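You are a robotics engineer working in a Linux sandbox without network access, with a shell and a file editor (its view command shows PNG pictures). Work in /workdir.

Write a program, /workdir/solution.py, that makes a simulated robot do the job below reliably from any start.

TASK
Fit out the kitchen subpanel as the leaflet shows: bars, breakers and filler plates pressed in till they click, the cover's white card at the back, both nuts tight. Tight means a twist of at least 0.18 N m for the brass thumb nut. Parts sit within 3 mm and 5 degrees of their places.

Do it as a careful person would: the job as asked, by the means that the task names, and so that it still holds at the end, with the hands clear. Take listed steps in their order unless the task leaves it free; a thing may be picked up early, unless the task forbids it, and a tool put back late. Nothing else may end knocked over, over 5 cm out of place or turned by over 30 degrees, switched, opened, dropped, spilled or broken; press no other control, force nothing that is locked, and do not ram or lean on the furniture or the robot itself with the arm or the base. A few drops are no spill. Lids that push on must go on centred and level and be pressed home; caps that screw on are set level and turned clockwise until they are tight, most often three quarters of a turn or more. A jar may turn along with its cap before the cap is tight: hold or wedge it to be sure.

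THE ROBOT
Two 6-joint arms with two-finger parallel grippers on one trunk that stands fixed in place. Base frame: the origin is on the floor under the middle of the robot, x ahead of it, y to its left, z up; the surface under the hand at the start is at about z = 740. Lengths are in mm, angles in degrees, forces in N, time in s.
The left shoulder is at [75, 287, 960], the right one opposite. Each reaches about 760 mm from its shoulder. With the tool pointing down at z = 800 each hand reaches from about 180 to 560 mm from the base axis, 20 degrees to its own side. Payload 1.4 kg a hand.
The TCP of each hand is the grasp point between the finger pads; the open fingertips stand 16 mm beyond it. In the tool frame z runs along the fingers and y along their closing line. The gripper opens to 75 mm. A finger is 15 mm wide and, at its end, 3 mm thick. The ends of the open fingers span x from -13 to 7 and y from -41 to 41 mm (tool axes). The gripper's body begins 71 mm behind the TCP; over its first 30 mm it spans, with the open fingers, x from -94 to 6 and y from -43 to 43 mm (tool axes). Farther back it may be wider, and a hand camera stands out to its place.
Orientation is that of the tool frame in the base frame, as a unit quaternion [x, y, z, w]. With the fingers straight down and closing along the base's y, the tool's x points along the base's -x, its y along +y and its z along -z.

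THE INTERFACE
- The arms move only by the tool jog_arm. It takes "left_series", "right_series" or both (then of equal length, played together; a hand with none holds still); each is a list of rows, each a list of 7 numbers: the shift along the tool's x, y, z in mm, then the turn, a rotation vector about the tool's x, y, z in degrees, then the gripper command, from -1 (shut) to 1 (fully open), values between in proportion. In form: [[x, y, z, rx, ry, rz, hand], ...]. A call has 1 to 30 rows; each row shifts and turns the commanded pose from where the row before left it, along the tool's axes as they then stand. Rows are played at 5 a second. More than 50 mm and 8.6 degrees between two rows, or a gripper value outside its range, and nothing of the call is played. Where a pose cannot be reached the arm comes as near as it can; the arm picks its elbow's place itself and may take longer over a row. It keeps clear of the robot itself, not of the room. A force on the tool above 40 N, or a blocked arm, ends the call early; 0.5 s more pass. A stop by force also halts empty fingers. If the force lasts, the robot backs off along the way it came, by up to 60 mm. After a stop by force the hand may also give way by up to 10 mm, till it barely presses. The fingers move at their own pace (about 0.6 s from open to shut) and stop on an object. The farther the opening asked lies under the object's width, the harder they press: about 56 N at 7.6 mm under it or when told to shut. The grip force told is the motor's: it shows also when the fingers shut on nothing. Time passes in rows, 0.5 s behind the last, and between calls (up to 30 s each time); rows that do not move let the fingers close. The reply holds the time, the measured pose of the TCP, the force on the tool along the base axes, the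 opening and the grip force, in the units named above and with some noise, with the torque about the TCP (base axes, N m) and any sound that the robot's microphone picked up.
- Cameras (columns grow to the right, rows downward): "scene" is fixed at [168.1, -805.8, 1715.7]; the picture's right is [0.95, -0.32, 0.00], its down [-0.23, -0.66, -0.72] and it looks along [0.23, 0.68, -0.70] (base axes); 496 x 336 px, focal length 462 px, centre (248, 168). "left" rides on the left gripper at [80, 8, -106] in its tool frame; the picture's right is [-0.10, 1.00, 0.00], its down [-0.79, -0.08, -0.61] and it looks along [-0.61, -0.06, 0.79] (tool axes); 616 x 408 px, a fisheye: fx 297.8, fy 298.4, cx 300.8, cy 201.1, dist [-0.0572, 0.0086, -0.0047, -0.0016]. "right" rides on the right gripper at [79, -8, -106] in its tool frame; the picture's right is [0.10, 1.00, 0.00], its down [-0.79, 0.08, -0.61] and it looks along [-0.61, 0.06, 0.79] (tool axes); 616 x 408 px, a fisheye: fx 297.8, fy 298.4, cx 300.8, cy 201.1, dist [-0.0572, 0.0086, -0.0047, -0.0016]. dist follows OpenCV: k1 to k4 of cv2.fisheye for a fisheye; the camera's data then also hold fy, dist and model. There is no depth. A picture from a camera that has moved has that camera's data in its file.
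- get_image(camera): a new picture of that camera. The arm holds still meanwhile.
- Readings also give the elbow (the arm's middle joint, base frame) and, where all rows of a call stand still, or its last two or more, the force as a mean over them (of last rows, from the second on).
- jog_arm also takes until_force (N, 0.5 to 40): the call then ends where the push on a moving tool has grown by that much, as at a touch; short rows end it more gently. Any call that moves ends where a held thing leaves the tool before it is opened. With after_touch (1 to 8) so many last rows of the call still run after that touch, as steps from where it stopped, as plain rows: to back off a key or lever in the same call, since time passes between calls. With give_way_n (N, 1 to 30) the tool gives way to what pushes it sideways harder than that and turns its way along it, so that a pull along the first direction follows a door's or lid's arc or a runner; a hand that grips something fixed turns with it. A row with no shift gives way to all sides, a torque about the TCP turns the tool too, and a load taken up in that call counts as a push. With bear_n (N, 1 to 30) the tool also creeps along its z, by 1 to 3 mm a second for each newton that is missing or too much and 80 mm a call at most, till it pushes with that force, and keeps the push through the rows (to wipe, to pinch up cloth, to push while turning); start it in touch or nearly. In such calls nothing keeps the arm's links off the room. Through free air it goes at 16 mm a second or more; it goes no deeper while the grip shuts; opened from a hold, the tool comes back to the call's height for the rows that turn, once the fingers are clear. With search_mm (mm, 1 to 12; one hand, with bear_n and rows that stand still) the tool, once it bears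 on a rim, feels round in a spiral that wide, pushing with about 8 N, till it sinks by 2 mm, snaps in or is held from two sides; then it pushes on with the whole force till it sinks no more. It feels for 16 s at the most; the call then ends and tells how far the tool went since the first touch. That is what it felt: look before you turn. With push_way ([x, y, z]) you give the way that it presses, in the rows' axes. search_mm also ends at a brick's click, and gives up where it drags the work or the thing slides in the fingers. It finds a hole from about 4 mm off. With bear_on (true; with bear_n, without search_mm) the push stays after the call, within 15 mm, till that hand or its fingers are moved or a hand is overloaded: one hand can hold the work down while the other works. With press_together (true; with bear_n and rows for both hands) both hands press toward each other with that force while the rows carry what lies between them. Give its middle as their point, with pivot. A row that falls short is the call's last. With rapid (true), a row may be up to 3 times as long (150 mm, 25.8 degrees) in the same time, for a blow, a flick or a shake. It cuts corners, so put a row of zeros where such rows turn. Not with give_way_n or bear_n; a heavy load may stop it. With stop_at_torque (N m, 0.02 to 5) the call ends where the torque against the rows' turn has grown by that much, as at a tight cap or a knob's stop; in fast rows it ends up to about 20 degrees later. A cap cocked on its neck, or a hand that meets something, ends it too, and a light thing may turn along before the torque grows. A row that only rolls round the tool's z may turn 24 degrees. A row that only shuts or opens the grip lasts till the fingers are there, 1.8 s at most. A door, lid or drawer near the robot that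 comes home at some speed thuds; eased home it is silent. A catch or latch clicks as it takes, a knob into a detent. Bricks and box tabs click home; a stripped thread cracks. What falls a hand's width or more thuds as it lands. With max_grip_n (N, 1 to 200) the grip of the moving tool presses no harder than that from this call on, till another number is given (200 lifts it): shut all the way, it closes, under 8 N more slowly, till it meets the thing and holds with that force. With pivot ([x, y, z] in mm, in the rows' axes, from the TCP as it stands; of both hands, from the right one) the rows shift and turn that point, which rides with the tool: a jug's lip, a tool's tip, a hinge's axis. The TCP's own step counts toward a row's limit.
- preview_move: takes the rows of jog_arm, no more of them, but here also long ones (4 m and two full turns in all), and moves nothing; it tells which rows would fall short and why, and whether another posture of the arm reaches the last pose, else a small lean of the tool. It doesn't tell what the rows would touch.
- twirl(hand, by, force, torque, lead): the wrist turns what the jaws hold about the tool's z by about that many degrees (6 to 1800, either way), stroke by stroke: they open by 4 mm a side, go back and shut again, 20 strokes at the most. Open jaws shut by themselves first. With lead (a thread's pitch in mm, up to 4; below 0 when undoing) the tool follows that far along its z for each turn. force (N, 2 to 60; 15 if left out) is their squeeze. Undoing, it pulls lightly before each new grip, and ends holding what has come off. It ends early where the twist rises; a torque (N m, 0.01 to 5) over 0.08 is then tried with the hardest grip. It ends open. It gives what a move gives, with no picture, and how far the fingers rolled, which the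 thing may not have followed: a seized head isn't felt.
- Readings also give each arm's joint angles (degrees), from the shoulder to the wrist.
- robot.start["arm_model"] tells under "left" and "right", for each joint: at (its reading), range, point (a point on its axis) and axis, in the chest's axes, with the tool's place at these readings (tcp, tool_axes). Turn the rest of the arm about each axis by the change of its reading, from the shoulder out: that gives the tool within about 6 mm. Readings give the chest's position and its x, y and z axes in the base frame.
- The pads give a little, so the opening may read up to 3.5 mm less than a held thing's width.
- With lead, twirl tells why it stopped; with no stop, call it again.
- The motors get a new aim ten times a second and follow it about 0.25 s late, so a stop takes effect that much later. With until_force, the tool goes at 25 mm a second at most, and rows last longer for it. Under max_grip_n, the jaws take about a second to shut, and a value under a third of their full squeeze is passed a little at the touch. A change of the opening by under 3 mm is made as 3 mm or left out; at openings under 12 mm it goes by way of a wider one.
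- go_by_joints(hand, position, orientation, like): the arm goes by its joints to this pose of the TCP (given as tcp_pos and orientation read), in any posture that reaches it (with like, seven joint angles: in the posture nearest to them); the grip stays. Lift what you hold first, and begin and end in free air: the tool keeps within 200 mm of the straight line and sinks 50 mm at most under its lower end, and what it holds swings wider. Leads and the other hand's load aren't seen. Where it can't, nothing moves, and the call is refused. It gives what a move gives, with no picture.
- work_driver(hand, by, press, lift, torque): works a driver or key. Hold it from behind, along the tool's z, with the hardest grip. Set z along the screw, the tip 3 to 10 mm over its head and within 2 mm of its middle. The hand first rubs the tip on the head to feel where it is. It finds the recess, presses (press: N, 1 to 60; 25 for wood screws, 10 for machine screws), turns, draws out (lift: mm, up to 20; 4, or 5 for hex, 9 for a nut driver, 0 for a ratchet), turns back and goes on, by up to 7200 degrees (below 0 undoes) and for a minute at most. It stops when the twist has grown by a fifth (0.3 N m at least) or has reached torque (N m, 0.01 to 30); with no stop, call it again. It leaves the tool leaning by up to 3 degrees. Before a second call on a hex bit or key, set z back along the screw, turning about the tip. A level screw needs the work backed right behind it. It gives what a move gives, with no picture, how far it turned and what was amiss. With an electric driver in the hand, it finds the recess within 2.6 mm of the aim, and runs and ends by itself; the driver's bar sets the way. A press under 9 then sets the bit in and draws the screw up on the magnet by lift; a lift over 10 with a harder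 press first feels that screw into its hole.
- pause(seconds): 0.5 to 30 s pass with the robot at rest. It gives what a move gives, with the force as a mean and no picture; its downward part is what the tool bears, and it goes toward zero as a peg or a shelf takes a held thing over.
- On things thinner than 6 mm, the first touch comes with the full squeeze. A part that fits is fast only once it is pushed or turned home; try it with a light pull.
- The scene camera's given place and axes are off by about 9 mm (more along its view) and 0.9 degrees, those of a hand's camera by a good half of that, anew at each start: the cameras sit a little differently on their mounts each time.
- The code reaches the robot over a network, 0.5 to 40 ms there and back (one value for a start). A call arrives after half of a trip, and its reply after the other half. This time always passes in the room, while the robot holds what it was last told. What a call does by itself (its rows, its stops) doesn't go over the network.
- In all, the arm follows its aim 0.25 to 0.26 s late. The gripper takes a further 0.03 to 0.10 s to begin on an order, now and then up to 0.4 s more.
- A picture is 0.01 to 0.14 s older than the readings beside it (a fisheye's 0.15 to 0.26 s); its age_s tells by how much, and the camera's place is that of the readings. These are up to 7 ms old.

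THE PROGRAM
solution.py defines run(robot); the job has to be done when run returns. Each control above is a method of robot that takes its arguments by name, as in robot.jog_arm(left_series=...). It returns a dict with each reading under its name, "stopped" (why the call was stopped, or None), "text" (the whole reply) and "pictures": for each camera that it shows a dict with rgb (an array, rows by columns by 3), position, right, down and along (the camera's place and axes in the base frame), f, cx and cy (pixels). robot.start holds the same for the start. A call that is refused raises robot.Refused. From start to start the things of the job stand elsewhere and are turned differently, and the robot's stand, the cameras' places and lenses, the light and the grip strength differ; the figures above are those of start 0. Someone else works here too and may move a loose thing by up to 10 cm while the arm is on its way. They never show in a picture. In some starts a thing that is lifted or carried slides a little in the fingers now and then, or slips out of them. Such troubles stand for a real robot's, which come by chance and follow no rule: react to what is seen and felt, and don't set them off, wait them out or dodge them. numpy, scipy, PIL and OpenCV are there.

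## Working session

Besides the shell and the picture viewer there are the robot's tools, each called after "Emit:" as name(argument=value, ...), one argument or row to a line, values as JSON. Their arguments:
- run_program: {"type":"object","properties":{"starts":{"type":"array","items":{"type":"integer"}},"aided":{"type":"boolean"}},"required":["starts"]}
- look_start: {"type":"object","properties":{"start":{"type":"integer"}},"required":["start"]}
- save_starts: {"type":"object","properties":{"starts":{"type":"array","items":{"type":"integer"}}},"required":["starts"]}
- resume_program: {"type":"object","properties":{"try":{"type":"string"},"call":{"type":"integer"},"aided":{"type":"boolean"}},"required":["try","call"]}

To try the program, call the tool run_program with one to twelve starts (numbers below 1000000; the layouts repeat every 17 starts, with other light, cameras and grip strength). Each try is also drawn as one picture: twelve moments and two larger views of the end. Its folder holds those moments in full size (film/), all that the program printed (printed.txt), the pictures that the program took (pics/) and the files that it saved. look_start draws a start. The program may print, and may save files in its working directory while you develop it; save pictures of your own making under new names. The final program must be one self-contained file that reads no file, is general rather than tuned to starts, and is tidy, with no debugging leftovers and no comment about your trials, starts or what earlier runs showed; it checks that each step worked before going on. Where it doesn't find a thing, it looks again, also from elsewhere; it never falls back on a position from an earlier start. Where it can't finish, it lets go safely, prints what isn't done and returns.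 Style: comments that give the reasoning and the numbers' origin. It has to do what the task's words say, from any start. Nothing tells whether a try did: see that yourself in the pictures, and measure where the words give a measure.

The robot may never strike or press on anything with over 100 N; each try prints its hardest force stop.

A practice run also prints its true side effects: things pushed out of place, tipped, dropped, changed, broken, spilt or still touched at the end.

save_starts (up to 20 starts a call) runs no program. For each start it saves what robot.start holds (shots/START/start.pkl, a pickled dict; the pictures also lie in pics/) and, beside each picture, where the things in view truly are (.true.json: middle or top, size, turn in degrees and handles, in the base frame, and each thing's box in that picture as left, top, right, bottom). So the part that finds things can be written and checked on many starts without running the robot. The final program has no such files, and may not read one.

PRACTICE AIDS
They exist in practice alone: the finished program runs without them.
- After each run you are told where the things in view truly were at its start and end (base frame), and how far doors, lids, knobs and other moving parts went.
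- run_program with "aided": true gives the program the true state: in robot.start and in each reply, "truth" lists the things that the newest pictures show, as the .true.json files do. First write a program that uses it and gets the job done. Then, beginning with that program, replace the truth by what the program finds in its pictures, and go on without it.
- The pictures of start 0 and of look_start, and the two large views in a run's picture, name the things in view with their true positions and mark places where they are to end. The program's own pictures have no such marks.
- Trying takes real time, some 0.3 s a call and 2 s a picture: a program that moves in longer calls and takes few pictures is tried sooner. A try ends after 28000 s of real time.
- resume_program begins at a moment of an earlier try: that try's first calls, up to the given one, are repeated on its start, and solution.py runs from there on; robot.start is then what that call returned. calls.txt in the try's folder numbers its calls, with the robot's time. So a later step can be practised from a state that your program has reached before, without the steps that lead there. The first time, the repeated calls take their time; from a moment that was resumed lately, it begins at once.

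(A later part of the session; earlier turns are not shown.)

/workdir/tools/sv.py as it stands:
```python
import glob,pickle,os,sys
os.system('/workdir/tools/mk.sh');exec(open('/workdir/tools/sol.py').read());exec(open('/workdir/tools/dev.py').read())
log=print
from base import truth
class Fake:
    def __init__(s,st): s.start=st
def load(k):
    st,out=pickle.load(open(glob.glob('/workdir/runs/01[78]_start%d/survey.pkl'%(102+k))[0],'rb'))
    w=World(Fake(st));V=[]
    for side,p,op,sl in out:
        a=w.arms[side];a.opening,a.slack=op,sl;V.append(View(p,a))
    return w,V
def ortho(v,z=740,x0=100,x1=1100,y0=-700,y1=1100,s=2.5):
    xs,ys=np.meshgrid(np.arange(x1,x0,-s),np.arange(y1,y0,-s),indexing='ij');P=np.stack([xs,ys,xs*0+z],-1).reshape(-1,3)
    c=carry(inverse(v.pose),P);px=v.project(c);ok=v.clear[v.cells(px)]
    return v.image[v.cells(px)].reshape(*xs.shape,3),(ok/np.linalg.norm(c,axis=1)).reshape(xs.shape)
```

```bash
cd /workdir; cat tools/dev.py; cat tools/x5.py
```

```text
import sys,os,pickle,time
sys.path.insert(0,'/workdir/tools')
np.set_printoptions(precision=1,suppress=True,linewidth=190)
TN={'subpanel enclosure':'enclosure','subpanel cover':'cover','breaker carrier':'carrier','black double breaker':'black breaker','white neutral bar':'neutral bar','green ground bar':'ground bar','white filler plate':'filler','brass thumb nut':'nut'}
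def tname(n): return TN.get(n,n.replace(' single',''))
_log=None
def log(*a):
    global _log
    if _log is None: _log=open('log.txt','a')
    print(*a,file=_log,flush=True)
def truth_pose(t):
    return shift(*t['centre'][:2],t['foot_top_z'][0])@turn(Z,t['yaw']+(90 if 'carrier' in t['name'] else 0))
def init_truth(w,tr):
    for t in tr:
        if t['tilt']>2 or 'leaflet' in t['name']: continue
        th=next((x for x in w.things if x.name==tname(t['name']) and x.local is None),None)
        if th: th.put(truth_pose(t),None,spread([.5,.5,.3],[.05,.05,.6]))
def draw(w,view,z=2,things=None,fits=None):
    im=cv2.resize(view.image[...,::-1],None,fx=z,fy=z,interpolation=cv2.INTER_CUBIC)
    im=(255*(np.clip(im,0,255)/255.)**.8).astype(np.uint8);cam=inverse(view.pose)
    B={t:Body(t.shape,cam@t.pose) for t in w.found()}
    for t in things or w.found():
        e=Edges(view,B[t],[b for o,b in B.items() if o is not t]+view.fingers(),3000)
        for x,y in np.rint((e.pixels+.5)*z-.5).astype(int): im[y:y+(z+1)//2,x:x+(z+1)//2]=(255,0,255)
    return im
def bootstrap(w,robot):
    import fit0,json
    d=json.load(open('/workdir/v/dim.json'));d.update(floor=2,H=55.5,plz=8.5,railz=14.5,busz=9.3,stabz=17.7,pinz=9.7,cz=9)
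    tr=[t for t in robot.start['truth'] if 'leaflet' not in t['name']];init_truth(w,tr);th=fit0.truth_things(tr,d)
    for side,a in w.arms.items():
        p=dict(robot.start['pictures'][side]);mask=fit0.hand_mask(side,16);C=fit0.coarse(p,fit0.campose(p),th,mask);C,q,n=fit0.fitcam(p,C,th,mask)
        v=View(p,a);a.find_mount([v]);o=v.pose[:3,3]
        w.belief.measure(a.twist_rows(o),step_of(C@inverse(v.pose),o),np.array([3,3,3,.01,.01,.01]));w.take_in(v)
def s6(T):
    d=step_of(T);d[3:]*=57.3;return d
NP=[0]
def see(w,a,tag='',save=False,things=None):
    p0=a.pose;f=w.look(a,things)
    log('  look',tag,s6(inverse(p0)@a.pose),' '.join('%s:%d/%d/%d'%(th.name[:3],100*x.match,x.size,x.surprise) for th,x in f.items() if x.size>12)[:90])
    if save: cv2.imwrite('o%03d_%s.jpg'%(NP[0],tag),draw(w,w.view));NP[0]+=1
    return f
def said(a):
    t=a.reply['text'];return 't%.1f '%a.reply['t']+(a.reply['stopped'] or '')+' '+' '.join(l for l in t.split('\n') if not l.startswith(('left_','right_','t:','chest','truth','left joints','right joints','stops so far','stopped')))[:300]
def hover(a,p,yaw,pitch=0): return shift(*p)@turn(Z,yaw)@turn(Y,-pitch)@DOWN
def room(a,T): return joint_room(a.motor_angles(T))
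def go(a,T):
    if room(a,T)<2: log('UNREACH',T[:3,3],a.motor_angles(T));raise RuntimeError
    a.swing(T)
def settle(a,T,tol=.6,n=4):
    for _ in range(n):
        if gap(a.pose,T)[0]<tol and gap(a.pose,T)[1]<.6: break
        a.line(T)
def reach(a,T):
    r=T[:2,3]-a.base[:2,3];h=heading(r)
    for t in range(0,45,3):
        U=T.copy();U[:3,:3]=(turn(Z,h)@turn(Y,-t)@turn(Z,-h))[:3,:3]@T[:3,:3]
        if room(a,U)>3: return U
    return T
class Counted:
    def __init__(s,robot): s.r,s.n,s.start,s.Refused=robot,0,robot.start,robot.Refused
    def __getattr__(s,k):
        if k.startswith('_') or k=='r': raise AttributeError(k)
        def call(**kw):
            s.n+=1;return getattr(s.r,k)(**kw)
        return call
class _P(pickle.Pickler):
    def persistent_id(s,o):
        if isinstance(o,Counted): return ('robot',)
        if isinstance(o,Shape):
            for k,v in SHAPES.items():
                if v is o: return ('shape',k)
        if isinstance(o,type) and globals().get(o.__name__) is o and o.__module__==__name__: return ('class',o.__name__)
def checkpoint(w,tag):
    with open('ck_%d_%s.pkl'%(w.robot.n,tag),'wb') as f: _P(f).dump(w)
    log('checkpoint',w.robot.n,tag)
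def restore(path,robot):
    class U(pickle.Unpickler):
        def persistent_load(s,i): return robot if i[0]=='robot' else SHAPES[i[1]] if i[0]=='shape' else globals()[i[1]]
    robot.n=int(path.split('ck_')[1].split('_')[0]);return U(open(path,'rb')).load()
def bear(a,f,n=6,**k):
    a.play([a.read]*n,bear_n=f,push_way=(a.pose[:3,:3].T@[0,0,-1]).tolist(),**k)
def run(robot):
    import glob
    robot=Counted(robot);w=restore(glob.glob('/workdir/runs/013_start10/ck*')[0],robot);a=w.arms['left'];E=w.enclosure
    N=min((t for t in w.found() if t.name=='nut'),key=lambda t:-t.middle[2])
    P=lambda k:E.pose@shift(*-STUD,RIM+2.5+20)@turn(Z,k)@DOWN
    k0=420;a.line(shift(z=25)@a.pose);go(a,shift(z=25)@P(k0));w.look(a);a.line(P(k0));w.look(a);a.line(P(k0))
    def arc(ks,**k):
        path=[a.reading_for(P(x)) for x in ks];path=a.between(a.read,path[0])[:-1]+path+path[-1:]*2;return a.play(path,**k)
    for s in range(14):
        a.grip=-1;a.play([a.read]);t=a.reply['t']
        ok=arc(k0-np.arange(1,27)*7.8,stop_at_torque=.3);log(s,' roll',a.angles[5].round(1),a.force,'%.2f'%a.reply['left_torque'][2],a.opening,s6(inverse(P(k0-26*7.8))@a.pose),said(a))
        if not ok or abs(a.reply['left_torque'][2])>.2: break
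        a.grip=0;a.play([a.read]);arc(k0-np.arange(25,-1,-1)*7.8);log('  back',s6(inverse(P(k0))@a.pose),said(a))
    checkpoint(w,'tight');see(w,a,'t',1)
    a.grip=0;a.play([a.read]);a.line(shift(z=25)@a.pose);go(a,shift(z=25)@P(k0));see(w,a,'t',1);a.line(P(k0));a.grip=-1;a.play([a.read]*3)
    for k in range(1,14):
        arc([k0-4*k]);log(' more',a.angles[5].round(1),a.force,'%.2f'%a.reply['left_torque'][2],a.opening,s6(inverse(P(k0-4*k))@a.pose),said(a))
    a.grip=0;a.play([a.read]);a.line(shift(z=25)@a.pose);see(w,a,'end',1)
```

View /workdir/v/d5.png

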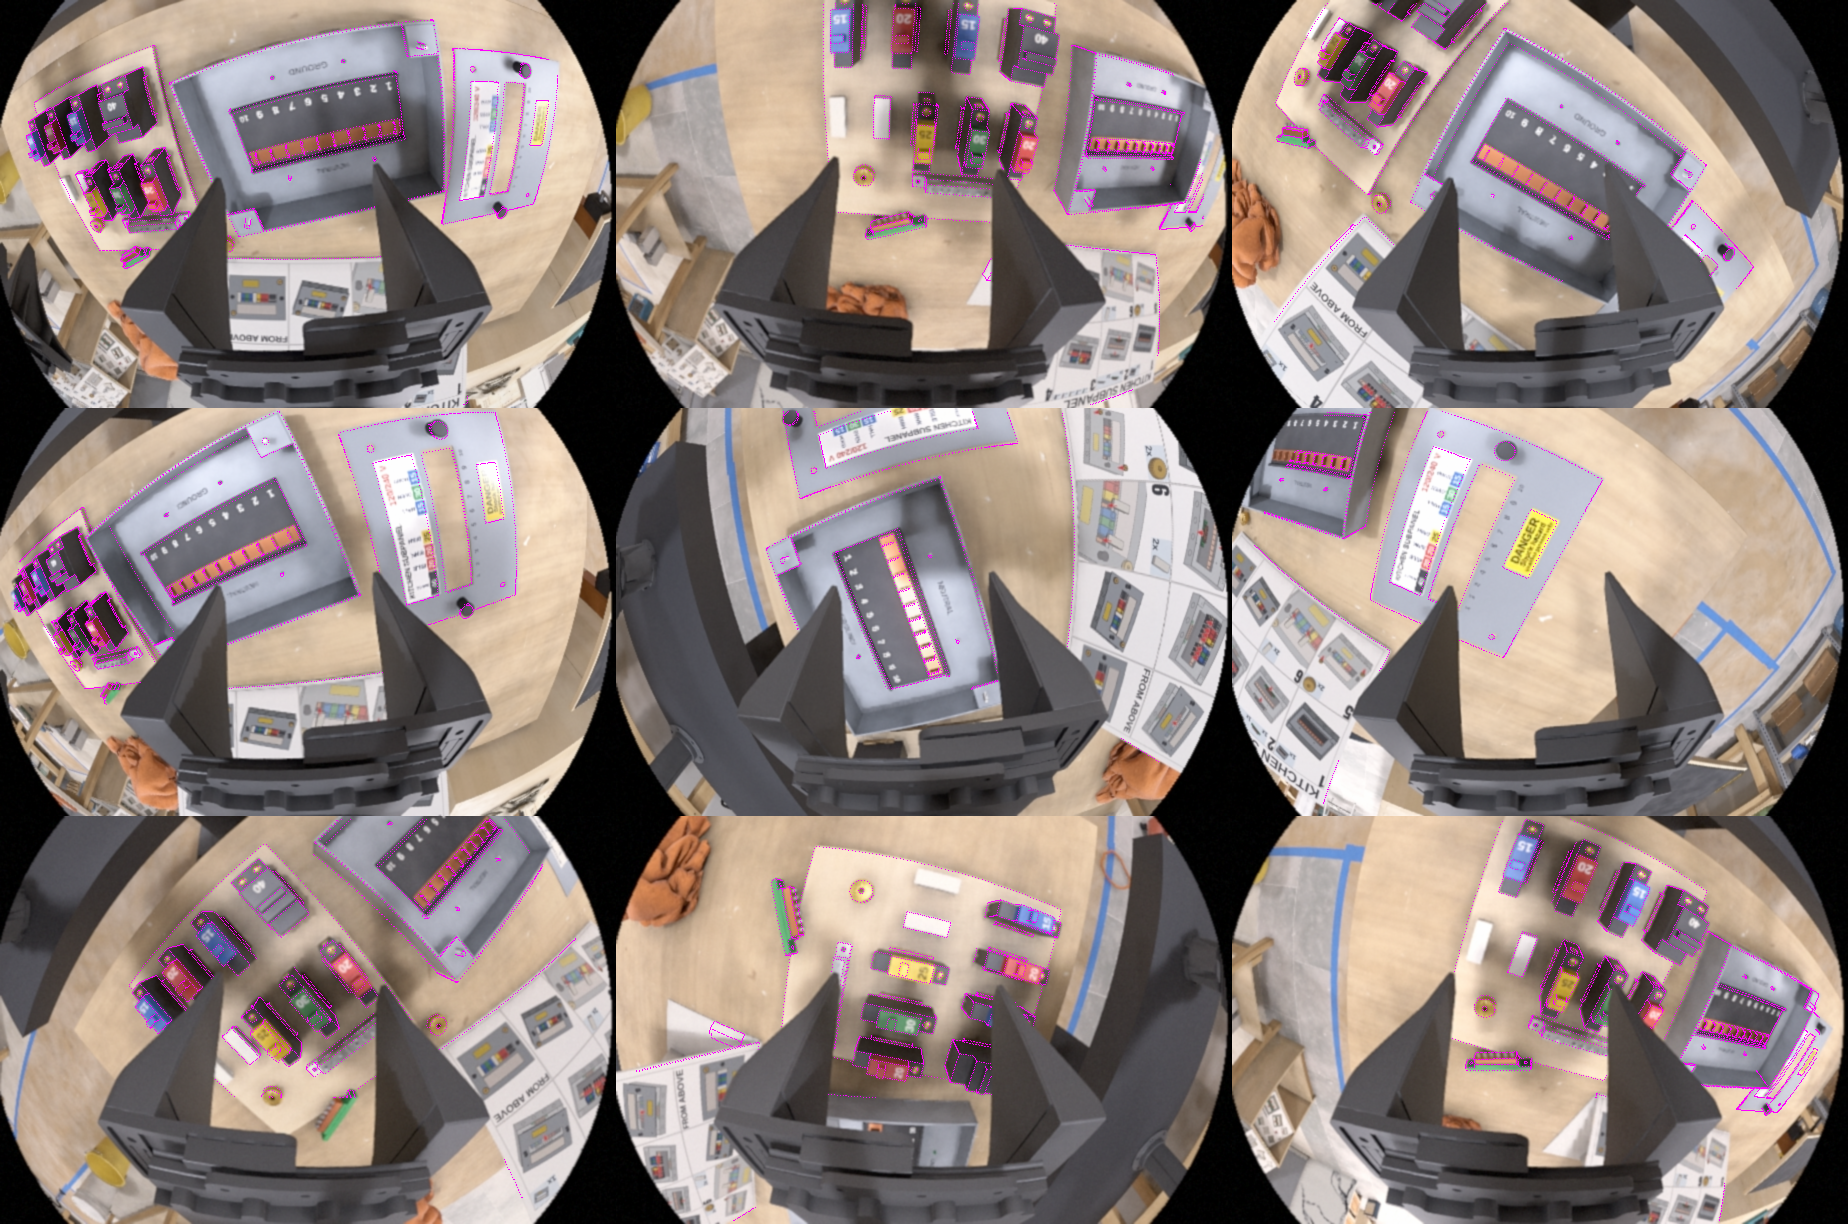

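```bash
cd /workdir; cat tools/x3.py tools/x4.py tools/x6.py tools/t13.py tools/mont.py; free -m; python3 - <<'E'
import pickle,numpy as np
np.set_printoptions(precision=0,suppress=True)
for k in range(17):
    d=dict(pickle.load(open(f'/workdir/v/det{k}.pkl','rb')));L=d['leaflet'];print(k,L[:3,3],np.degrees(np.arctan2(L[1,0],L[0,0])).round(),end=' | ')
E
```

```text
def pick(w,a,th,G,op,close=0):
    T=lambda h:shift(z=h)@th.pose@G
    a.grip=op/37.5-1;go(a,reach(a,T(110)));w.look(a);a.line(T(25));w.look(a);a.line(T(3));a.line(T(0));log('at grasp',s6(inverse(T(0))@a.pose),a.force,said(a))
    a.set_opening(close);log('gripped',a.opening,a.reply[a.side+'_grip_force'])
    th.hand_over(a,spread(1.5,2.5));a.line(shift(z=30)@a.pose);a.line(reach(a,shift(z=75)@a.pose));see(w,a,'held',1);log('in hand',s6(G@th.local))
def bear(a,f,n=6,**k):
    a.play([a.read]*n,bear_n=f,push_way=(a.pose[:3,:3].T@[0,0,-1]).tolist(),**k)
def run(robot):
    S0=int(os.getcwd().split('start')[-1]);w=World(robot);bootstrap(w,robot);a,R=w.arms['left'],w.arms['right'];E=w.enclosure
    go(R,hover(R,(300,-350,950),0))
    for p,yaw,pit in (((400,250,930),0,0),((380,100,900),-60,10),((420,300,880),60,0),((450,150,900),-20,25)):
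        go(a,hover(a,p,yaw,pit));w.look(a)
    near=lambda x,y:min(w.found(),key=lambda t:np.hypot(*(t.middle[:2]-(x,y))))
    bar=S0!=10;th=near(530,32) if bar else near(455,83);S=shift(0,66,2) if bar else shift(-2.5*19,0,8.5)
    Gs=[shift(z=(12 if bar else 45)+16)@turn(Z,k)@DOWN@turn(Y,t) for k in (0,180) for t in (0,10,-10,20,-20,30,-30)]
    G=max(Gs,key=lambda G:min(room(a,th.pose@G),room(a,E.pose@S@G),6)+G[2,2]*-10);log('room',room(a,th.pose@G),room(a,E.pose@S@G),G[:3,2])
    pick(w,a,th,G,30 if bar else 60)
    T=lambda h,off=(0,0):E.pose@shift(*off,h)@S@inverse(th.local)
    rel=lambda:s6(inverse(E.pose@S)@th.pose)
    go(a,reach(a,T(105)));w.look(a);a.line(T(35));see(w,a,'35',1);rng=np.random.default_rng(0)
    for k in range(26):
        off=rng.uniform(-2,2,2)*(.7 if bar else 1)
        a.line(T(13,off));w.look(a);r0=rel();bear(a,5,8);w.look(a);r1=rel();f1=a.force;s1=said(a)
        if k<2: see(w,a,'in',1)
        bear(a,1,6);log(k,off,r0[:3],'->',r1,f1,s1,'| unl',a.force,rel()[:3])
        a.line(T(14,rel()[:2]));
    for k in range(6):
        a.line(T(13));w.look(a);bear(a,5,8);w.look(a);log('try',rel());bear(a,26,9);s=said(a);w.look(a);log(' press',rel(),a.force,s);bear(a,1,10);log(' unl',rel(),a.force)
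        if 'snap' in s: break
        a.line(T(14,rel()[:2]))
    p=a.pose;a.set_opening(a.opening+12);log('moved at opening',s6(inverse(p)@a.pose));th.hand_over(E,spread(1,1));a.line(shift(z=60)@a.pose);see(w,a,'end',1);log(rel())
def pick(w,a,th,G,op,close=0,up=105):
    T=lambda h:shift(z=h)@th.pose@G
    a.grip=op/37.5-1;go(a,reach(a,T(110)));w.look(a);a.line(reach(a,T(35)));w.look(a);a.line(T(3));a.line(T(0));log('at grasp',s6(inverse(T(0))@a.pose),a.force,said(a))
    a.set_opening(close);log('gripped',a.opening,a.reply[a.side+'_grip_force'])
    th.hand_over(a,spread(1.5,2.5))
def bear(a,f,n=6,**k):
    a.play([a.read]*n,bear_n=f,push_way=(a.pose[:3,:3].T@[0,0,-1]).tolist(),**k)
def best(a,th,Gs,S):
    G=max(Gs,key=lambda G:min(room(a,th.pose@G),room(a,S@G),6)+G[2,2]*-10);log('room',room(a,th.pose@G),room(a,S@G),G[:3,:3]);return G
def run(robot):
    robot=Counted(robot);S0=int(os.getcwd().split('start')[-1]);w=World(robot);bootstrap(w,robot);a,R=w.arms['left'],w.arms['right'];E=w.enclosure;C=w.cover
    go(R,hover(R,(300,-350,950),0))
    for p,yaw,pit in (((400,250,930),0,0),((380,100,900),-60,10),((420,300,880),60,0),((420,500,900),40,15)):
        go(a,hover(a,p,yaw,pit));w.look(a)
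    near=lambda x,y:min(w.found(),key=lambda t:np.hypot(*(t.middle[:2]-(x,y))))
    S=shift(z=RIM)
    Gs=[shift(-120,0,20)@turn(Z,k+(90 if S0==10 else 0))@DOWN@turn(Y,t) for k in (0,180) for t in (0,10,-10,20,-20)]
    G=best(a,C,Gs,E.pose@S)
    pick(w,a,C,G,45)
    p0=a.pose
    for h in (10,20,35,60,100):
        a.line(reach(a,shift(z=h)@p0),10);w.belief.loosen(C,spread(2,2));see(w,a,'lift%d'%h,1);log(h,'in hand',s6(G@C.local),'z',C.middle,C.pose[:3,2]*57.3,a.force,a.reply['left_torque'],a.opening,said(a))
    T=lambda h,off=(0,0):E.pose@shift(*off,h)@S@inverse(C.local)
    rel=lambda:s6(inverse(E.pose@S)@C.pose)
    go(a,reach(a,T(55)));w.belief.loosen(C,spread(1,1));see(w,a,'over',1);log(rel(),s6(G@C.local));a.line(T(25));see(w,a,'over',1);log(rel())
    for k in range(5):
        a.line(T(20));w.look(a);a.line(T(19));w.look(a);log('try',rel());bear(a,6,10);w.belief.loosen(C,spread(1,1));see(w,a,'in',1);log(' bear',rel(),a.force,said(a));bear(a,1,6)
        if rel()[2]<3: break
        a.line(T(25,rel()[:2]))
    p=a.pose;a.set_opening(a.opening+16);log('moved at opening',s6(inverse(p)@a.pose));C.hand_over(E,spread(1,1));a.line(shift(z=60)@a.pose);see(w,a,'end',1);log(rel())
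    # nut
    N=near(613,112);S=shift(*-STUD,RIM+2.5)
    Gs=[shift(z=17+abs(t)/10)@turn(Z,k)@DOWN@turn(Y,t) for k in range(0,360,15) for t in (0,10,-10,20,-20,30,-30,35,-35)]
    G=max(Gs,key=lambda G:min(room(a,N.pose@G),6)+G[2,2]*-10);log(room(a,N.pose@G),G)
    pick(w,a,N,G,45);a.line(shift(z=25)@a.pose);a.line(reach(a,shift(-40,20,90)@a.pose));see(w,a,'nut',1);log('in hand',s6(G@N.local))
    S=max((S@turn(Z,k) for k in range(0,360,15)),key=lambda S:room(a,E.pose@S@inverse(N.local)))
    T=lambda h,off=(0,0):E.pose@shift(*off,h)@S@inverse(N.local)
    rel=lambda:s6(inverse(E.pose@S)@N.pose)
    go(a,reach(a,T(60)));w.look(a);a.line(T(25));see(w,a,'nut',1);a.line(T(17));w.look(a);a.line(T(17));w.look(a);log('try',rel());bear(a,4,8);see(w,a,'nutin',1);log(' bear',rel(),a.force,said(a));bear(a,1,6)
    a.set_opening(a.opening+16);N.hand_over(E,spread(1,1));a.line(shift(z=40)@a.pose);see(w,a,'nutoff',1);log(rel())
    G=max((shift(z=20)@turn(Z,k)@DOWN for k in range(0,360,15)),key=lambda G:room(a,N.pose@G))
    go(a,shift(z=30)@N.pose@G);w.look(a);a.line(shift(z=3)@N.pose@G);w.look(a);a.line(N.pose@G);see(w,a,'nutgrip',1)
    checkpoint(w,'nut')
SURVEY={'left':[(-45,330,0,5),(-35,370,80,20),(-10,300,0,5),(-15,370,-80,20),(25,370,80,20),(35,330,0,5)],
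        'right':[(45,330,0,5),(35,370,-80,20),(20,370,80,20),(15,300,0,5),(-5,340,-60,15),(-10,330,0,5)]}
def run(robot):
    w=World(robot);out=[]
    for side,a in w.arms.items():
        out.append((side,dict(robot.start['pictures'][side]),a.opening,a.slack.copy()))
    for side,a in w.arms.items():
        for h,r,roll,lean in SURVEY[side]:
            T=a.base@turn(Z,h)@shift(r,0,0)@turn(Z,roll)@turn(Y,lean)@DOWN;go(a,T)
            rep=robot.get_image(camera=side);out.append((side,dict(rep['pictures'][side]),a.opening,a.slack.copy()))
    st={k:v for k,v in robot.start.items() if k!='pictures'}
    pickle.dump((st,out),open('survey.pkl','wb'))
exec(open('sv.py').read())
import json
from mont import mont
def pic(run,i,side='left'):
    p=json.load(open('/workdir/runs/%s/pics/%03d_%s.json'%(run,i,side)));p['rgb']=cv2.imread('/workdir/runs/%s/pics/%03d_%s.png'%(run,i,side))[...,::-1];return p
if __name__=='__main__':
  from base import start
  w=World(Fake(start(10)));a=w.arms['left'];a.find_mount([View(pic('013_start10',i),a) for i in (3,6,9)])
  a.opening=25;V=[View(pic('013_start10',i),a) for i in (59,62,64,66,68,71)]
  def model(r,h,R,H): return Shape([rod(BRASS,0,0,r,(0,h+1),24),rod(BRASS,0,0,R,(h,H),24),rod(ANY,0,0,2.9,(-.05,H+.05))],1)
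  S=model(8.5,6,12.7,16);best=None
  for t in (-30,-15,0,15,30):
    P=inverse(a.mount)@shift(z=5)@turn(Y,t)@DOWN@shift(z=-12);f=Fit(V[0],Body(S,P),V[0].fingers(),spread(3,8))
    if best is None or f.match>best[0]: best=f.match,P@nudge(f.step,S.middle)
  P=best[1];print(best[0],s6(a.mount@P@DOWN))
  def sc(*d):
    S=model(*d);F=[Fit(v,Body(S,P),v.fingers(),spread(1,2)) for v in V];return np.mean([f.match for f in F]),np.mean([np.sqrt(f.weight@f.off**2/f.weight.sum()) for f in F])
  d0=np.array([8.5,6,12.7,16])
  for j in range(4):
    print(j,['%.1f: %.2f %.2f'%(d0[j]+x,*sc(*(d0+np.eye(4)[j]*x))) for x in (-1,-.5,0,.5,1)])
  ims=[]
  for v in V[::2]:
    f=Fit(v,Body(S,P),v.fingers(),spread(1,2));e=Edges(v,Body(S,P@nudge(f.step,S.middle)),v.fingers());z=6
    im=cv2.resize(v.image[...,::-1]*1.4,None,fx=z,fy=z,interpolation=cv2.INTER_CUBIC).clip(0,255).astype(np.uint8)
    for x,y in np.rint((e.pixels+.5)*z-.5).astype(int): im[y:y+2,x:x+2]=(255,0,255)
    ims.append(im[140*z:220*z,245*z:335*z])
  mont(ims,'../v/a.png',3,1)
import sys,cv2,numpy as np
def mont(files,out,cols=2,scale=1.0):
    ims=[cv2.imread(f) if isinstance(f,str) else f for f in files]
    ims=[cv2.resize(i,None,fx=scale,fy=scale,interpolation=cv2.INTER_CUBIC) for i in ims]
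    h=max(i.shape[0] for i in ims);w=max(i.shape[1] for i in ims)
    rows=(len(ims)+cols-1)//cols
    M=np.zeros((rows*h,cols*w,3),np.uint8)
    for k,i in enumerate(ims):
        r,c=divmod(k,cols);M[r*h:r*h+i.shape[0],c*w:c*w+i.shape[1]]=i
    cv2.imwrite(out,M)
if __name__=='__main__':
    mont(sys.argv[4:],sys.argv[1],int(sys.argv[2]),float(sys.argv[3]))
               total        used        free      shared  buff/cache   available
Mem:            3984         245        3832          13          60        3738
Swap:              0           0           0
0 [734. 144. 741.] 2.0 | 1 [630.  77. 741.] -2.0 | 2 [603. 156. 742.] 8.0 | 3 [717. 121. 741.] 3.0 | 4 [699. 162. 740.] -5.0 | 5 [599. 171. 741.] -7.0 | 6 [629. 200. 741.] -6.0 | 7 [718. 267. 742.] 10.0 | 8 [691. 214. 741.] 1.0 | 9 [589. 177. 741.] -0.0 | 10 [656. 293. 741.] 1.0 | 11 [646. 157. 741.] 2.0 | 12 [692. 310. 741.] -17.0 | 13 [760. 310. 741.] -2.0 | 14 [754. 285. 741.] 11.0 | 15 [597. 157. 741.] 3.0 | 16 [730. 231. 741.] 2.0 | 
```

```bash
cd /workdir; ls start0/pics shots | head -40; ls runs; python3 - <<'E'
import glob,cv2,numpy as np
fs=sorted(glob.glob('/workdir/shots/*/pics/*scene.png'))[:17]
print(len(fs))
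ims=[cv2.imread(f) for f in fs[:12]]
cv2.imwrite('/workdir/v/a.png',np.vstack([np.hstack(ims[i:i+4]) for i in range(0,12,4)]))
E
```

```text
shots:
0
1
10
11
12
13
14
15
16
2
3
4
5
6
7
8
9

start0/pics:
000_left.json
000_left.png
000_right.json
000_right.png
000_scene.json
000_scene.png
002_start6
003_start8
004_start9
005_start2
005_start5
006_start5
007_start10
008_start10
009_start10
009_start27
010_start10
010_start27
011_start10
011_start27
012_start10
013_start10
014_start10
015_start10
016_start10
017_start102
017_start103
017_start104
017_start105
017_start106
017_start107
017_start108
017_start109
017_start110
018_start111
018_start112
018_start113
018_start114
018_start115
018_start116
018_start117
018_start118
019_start112
020_start103
020_start107
17
```

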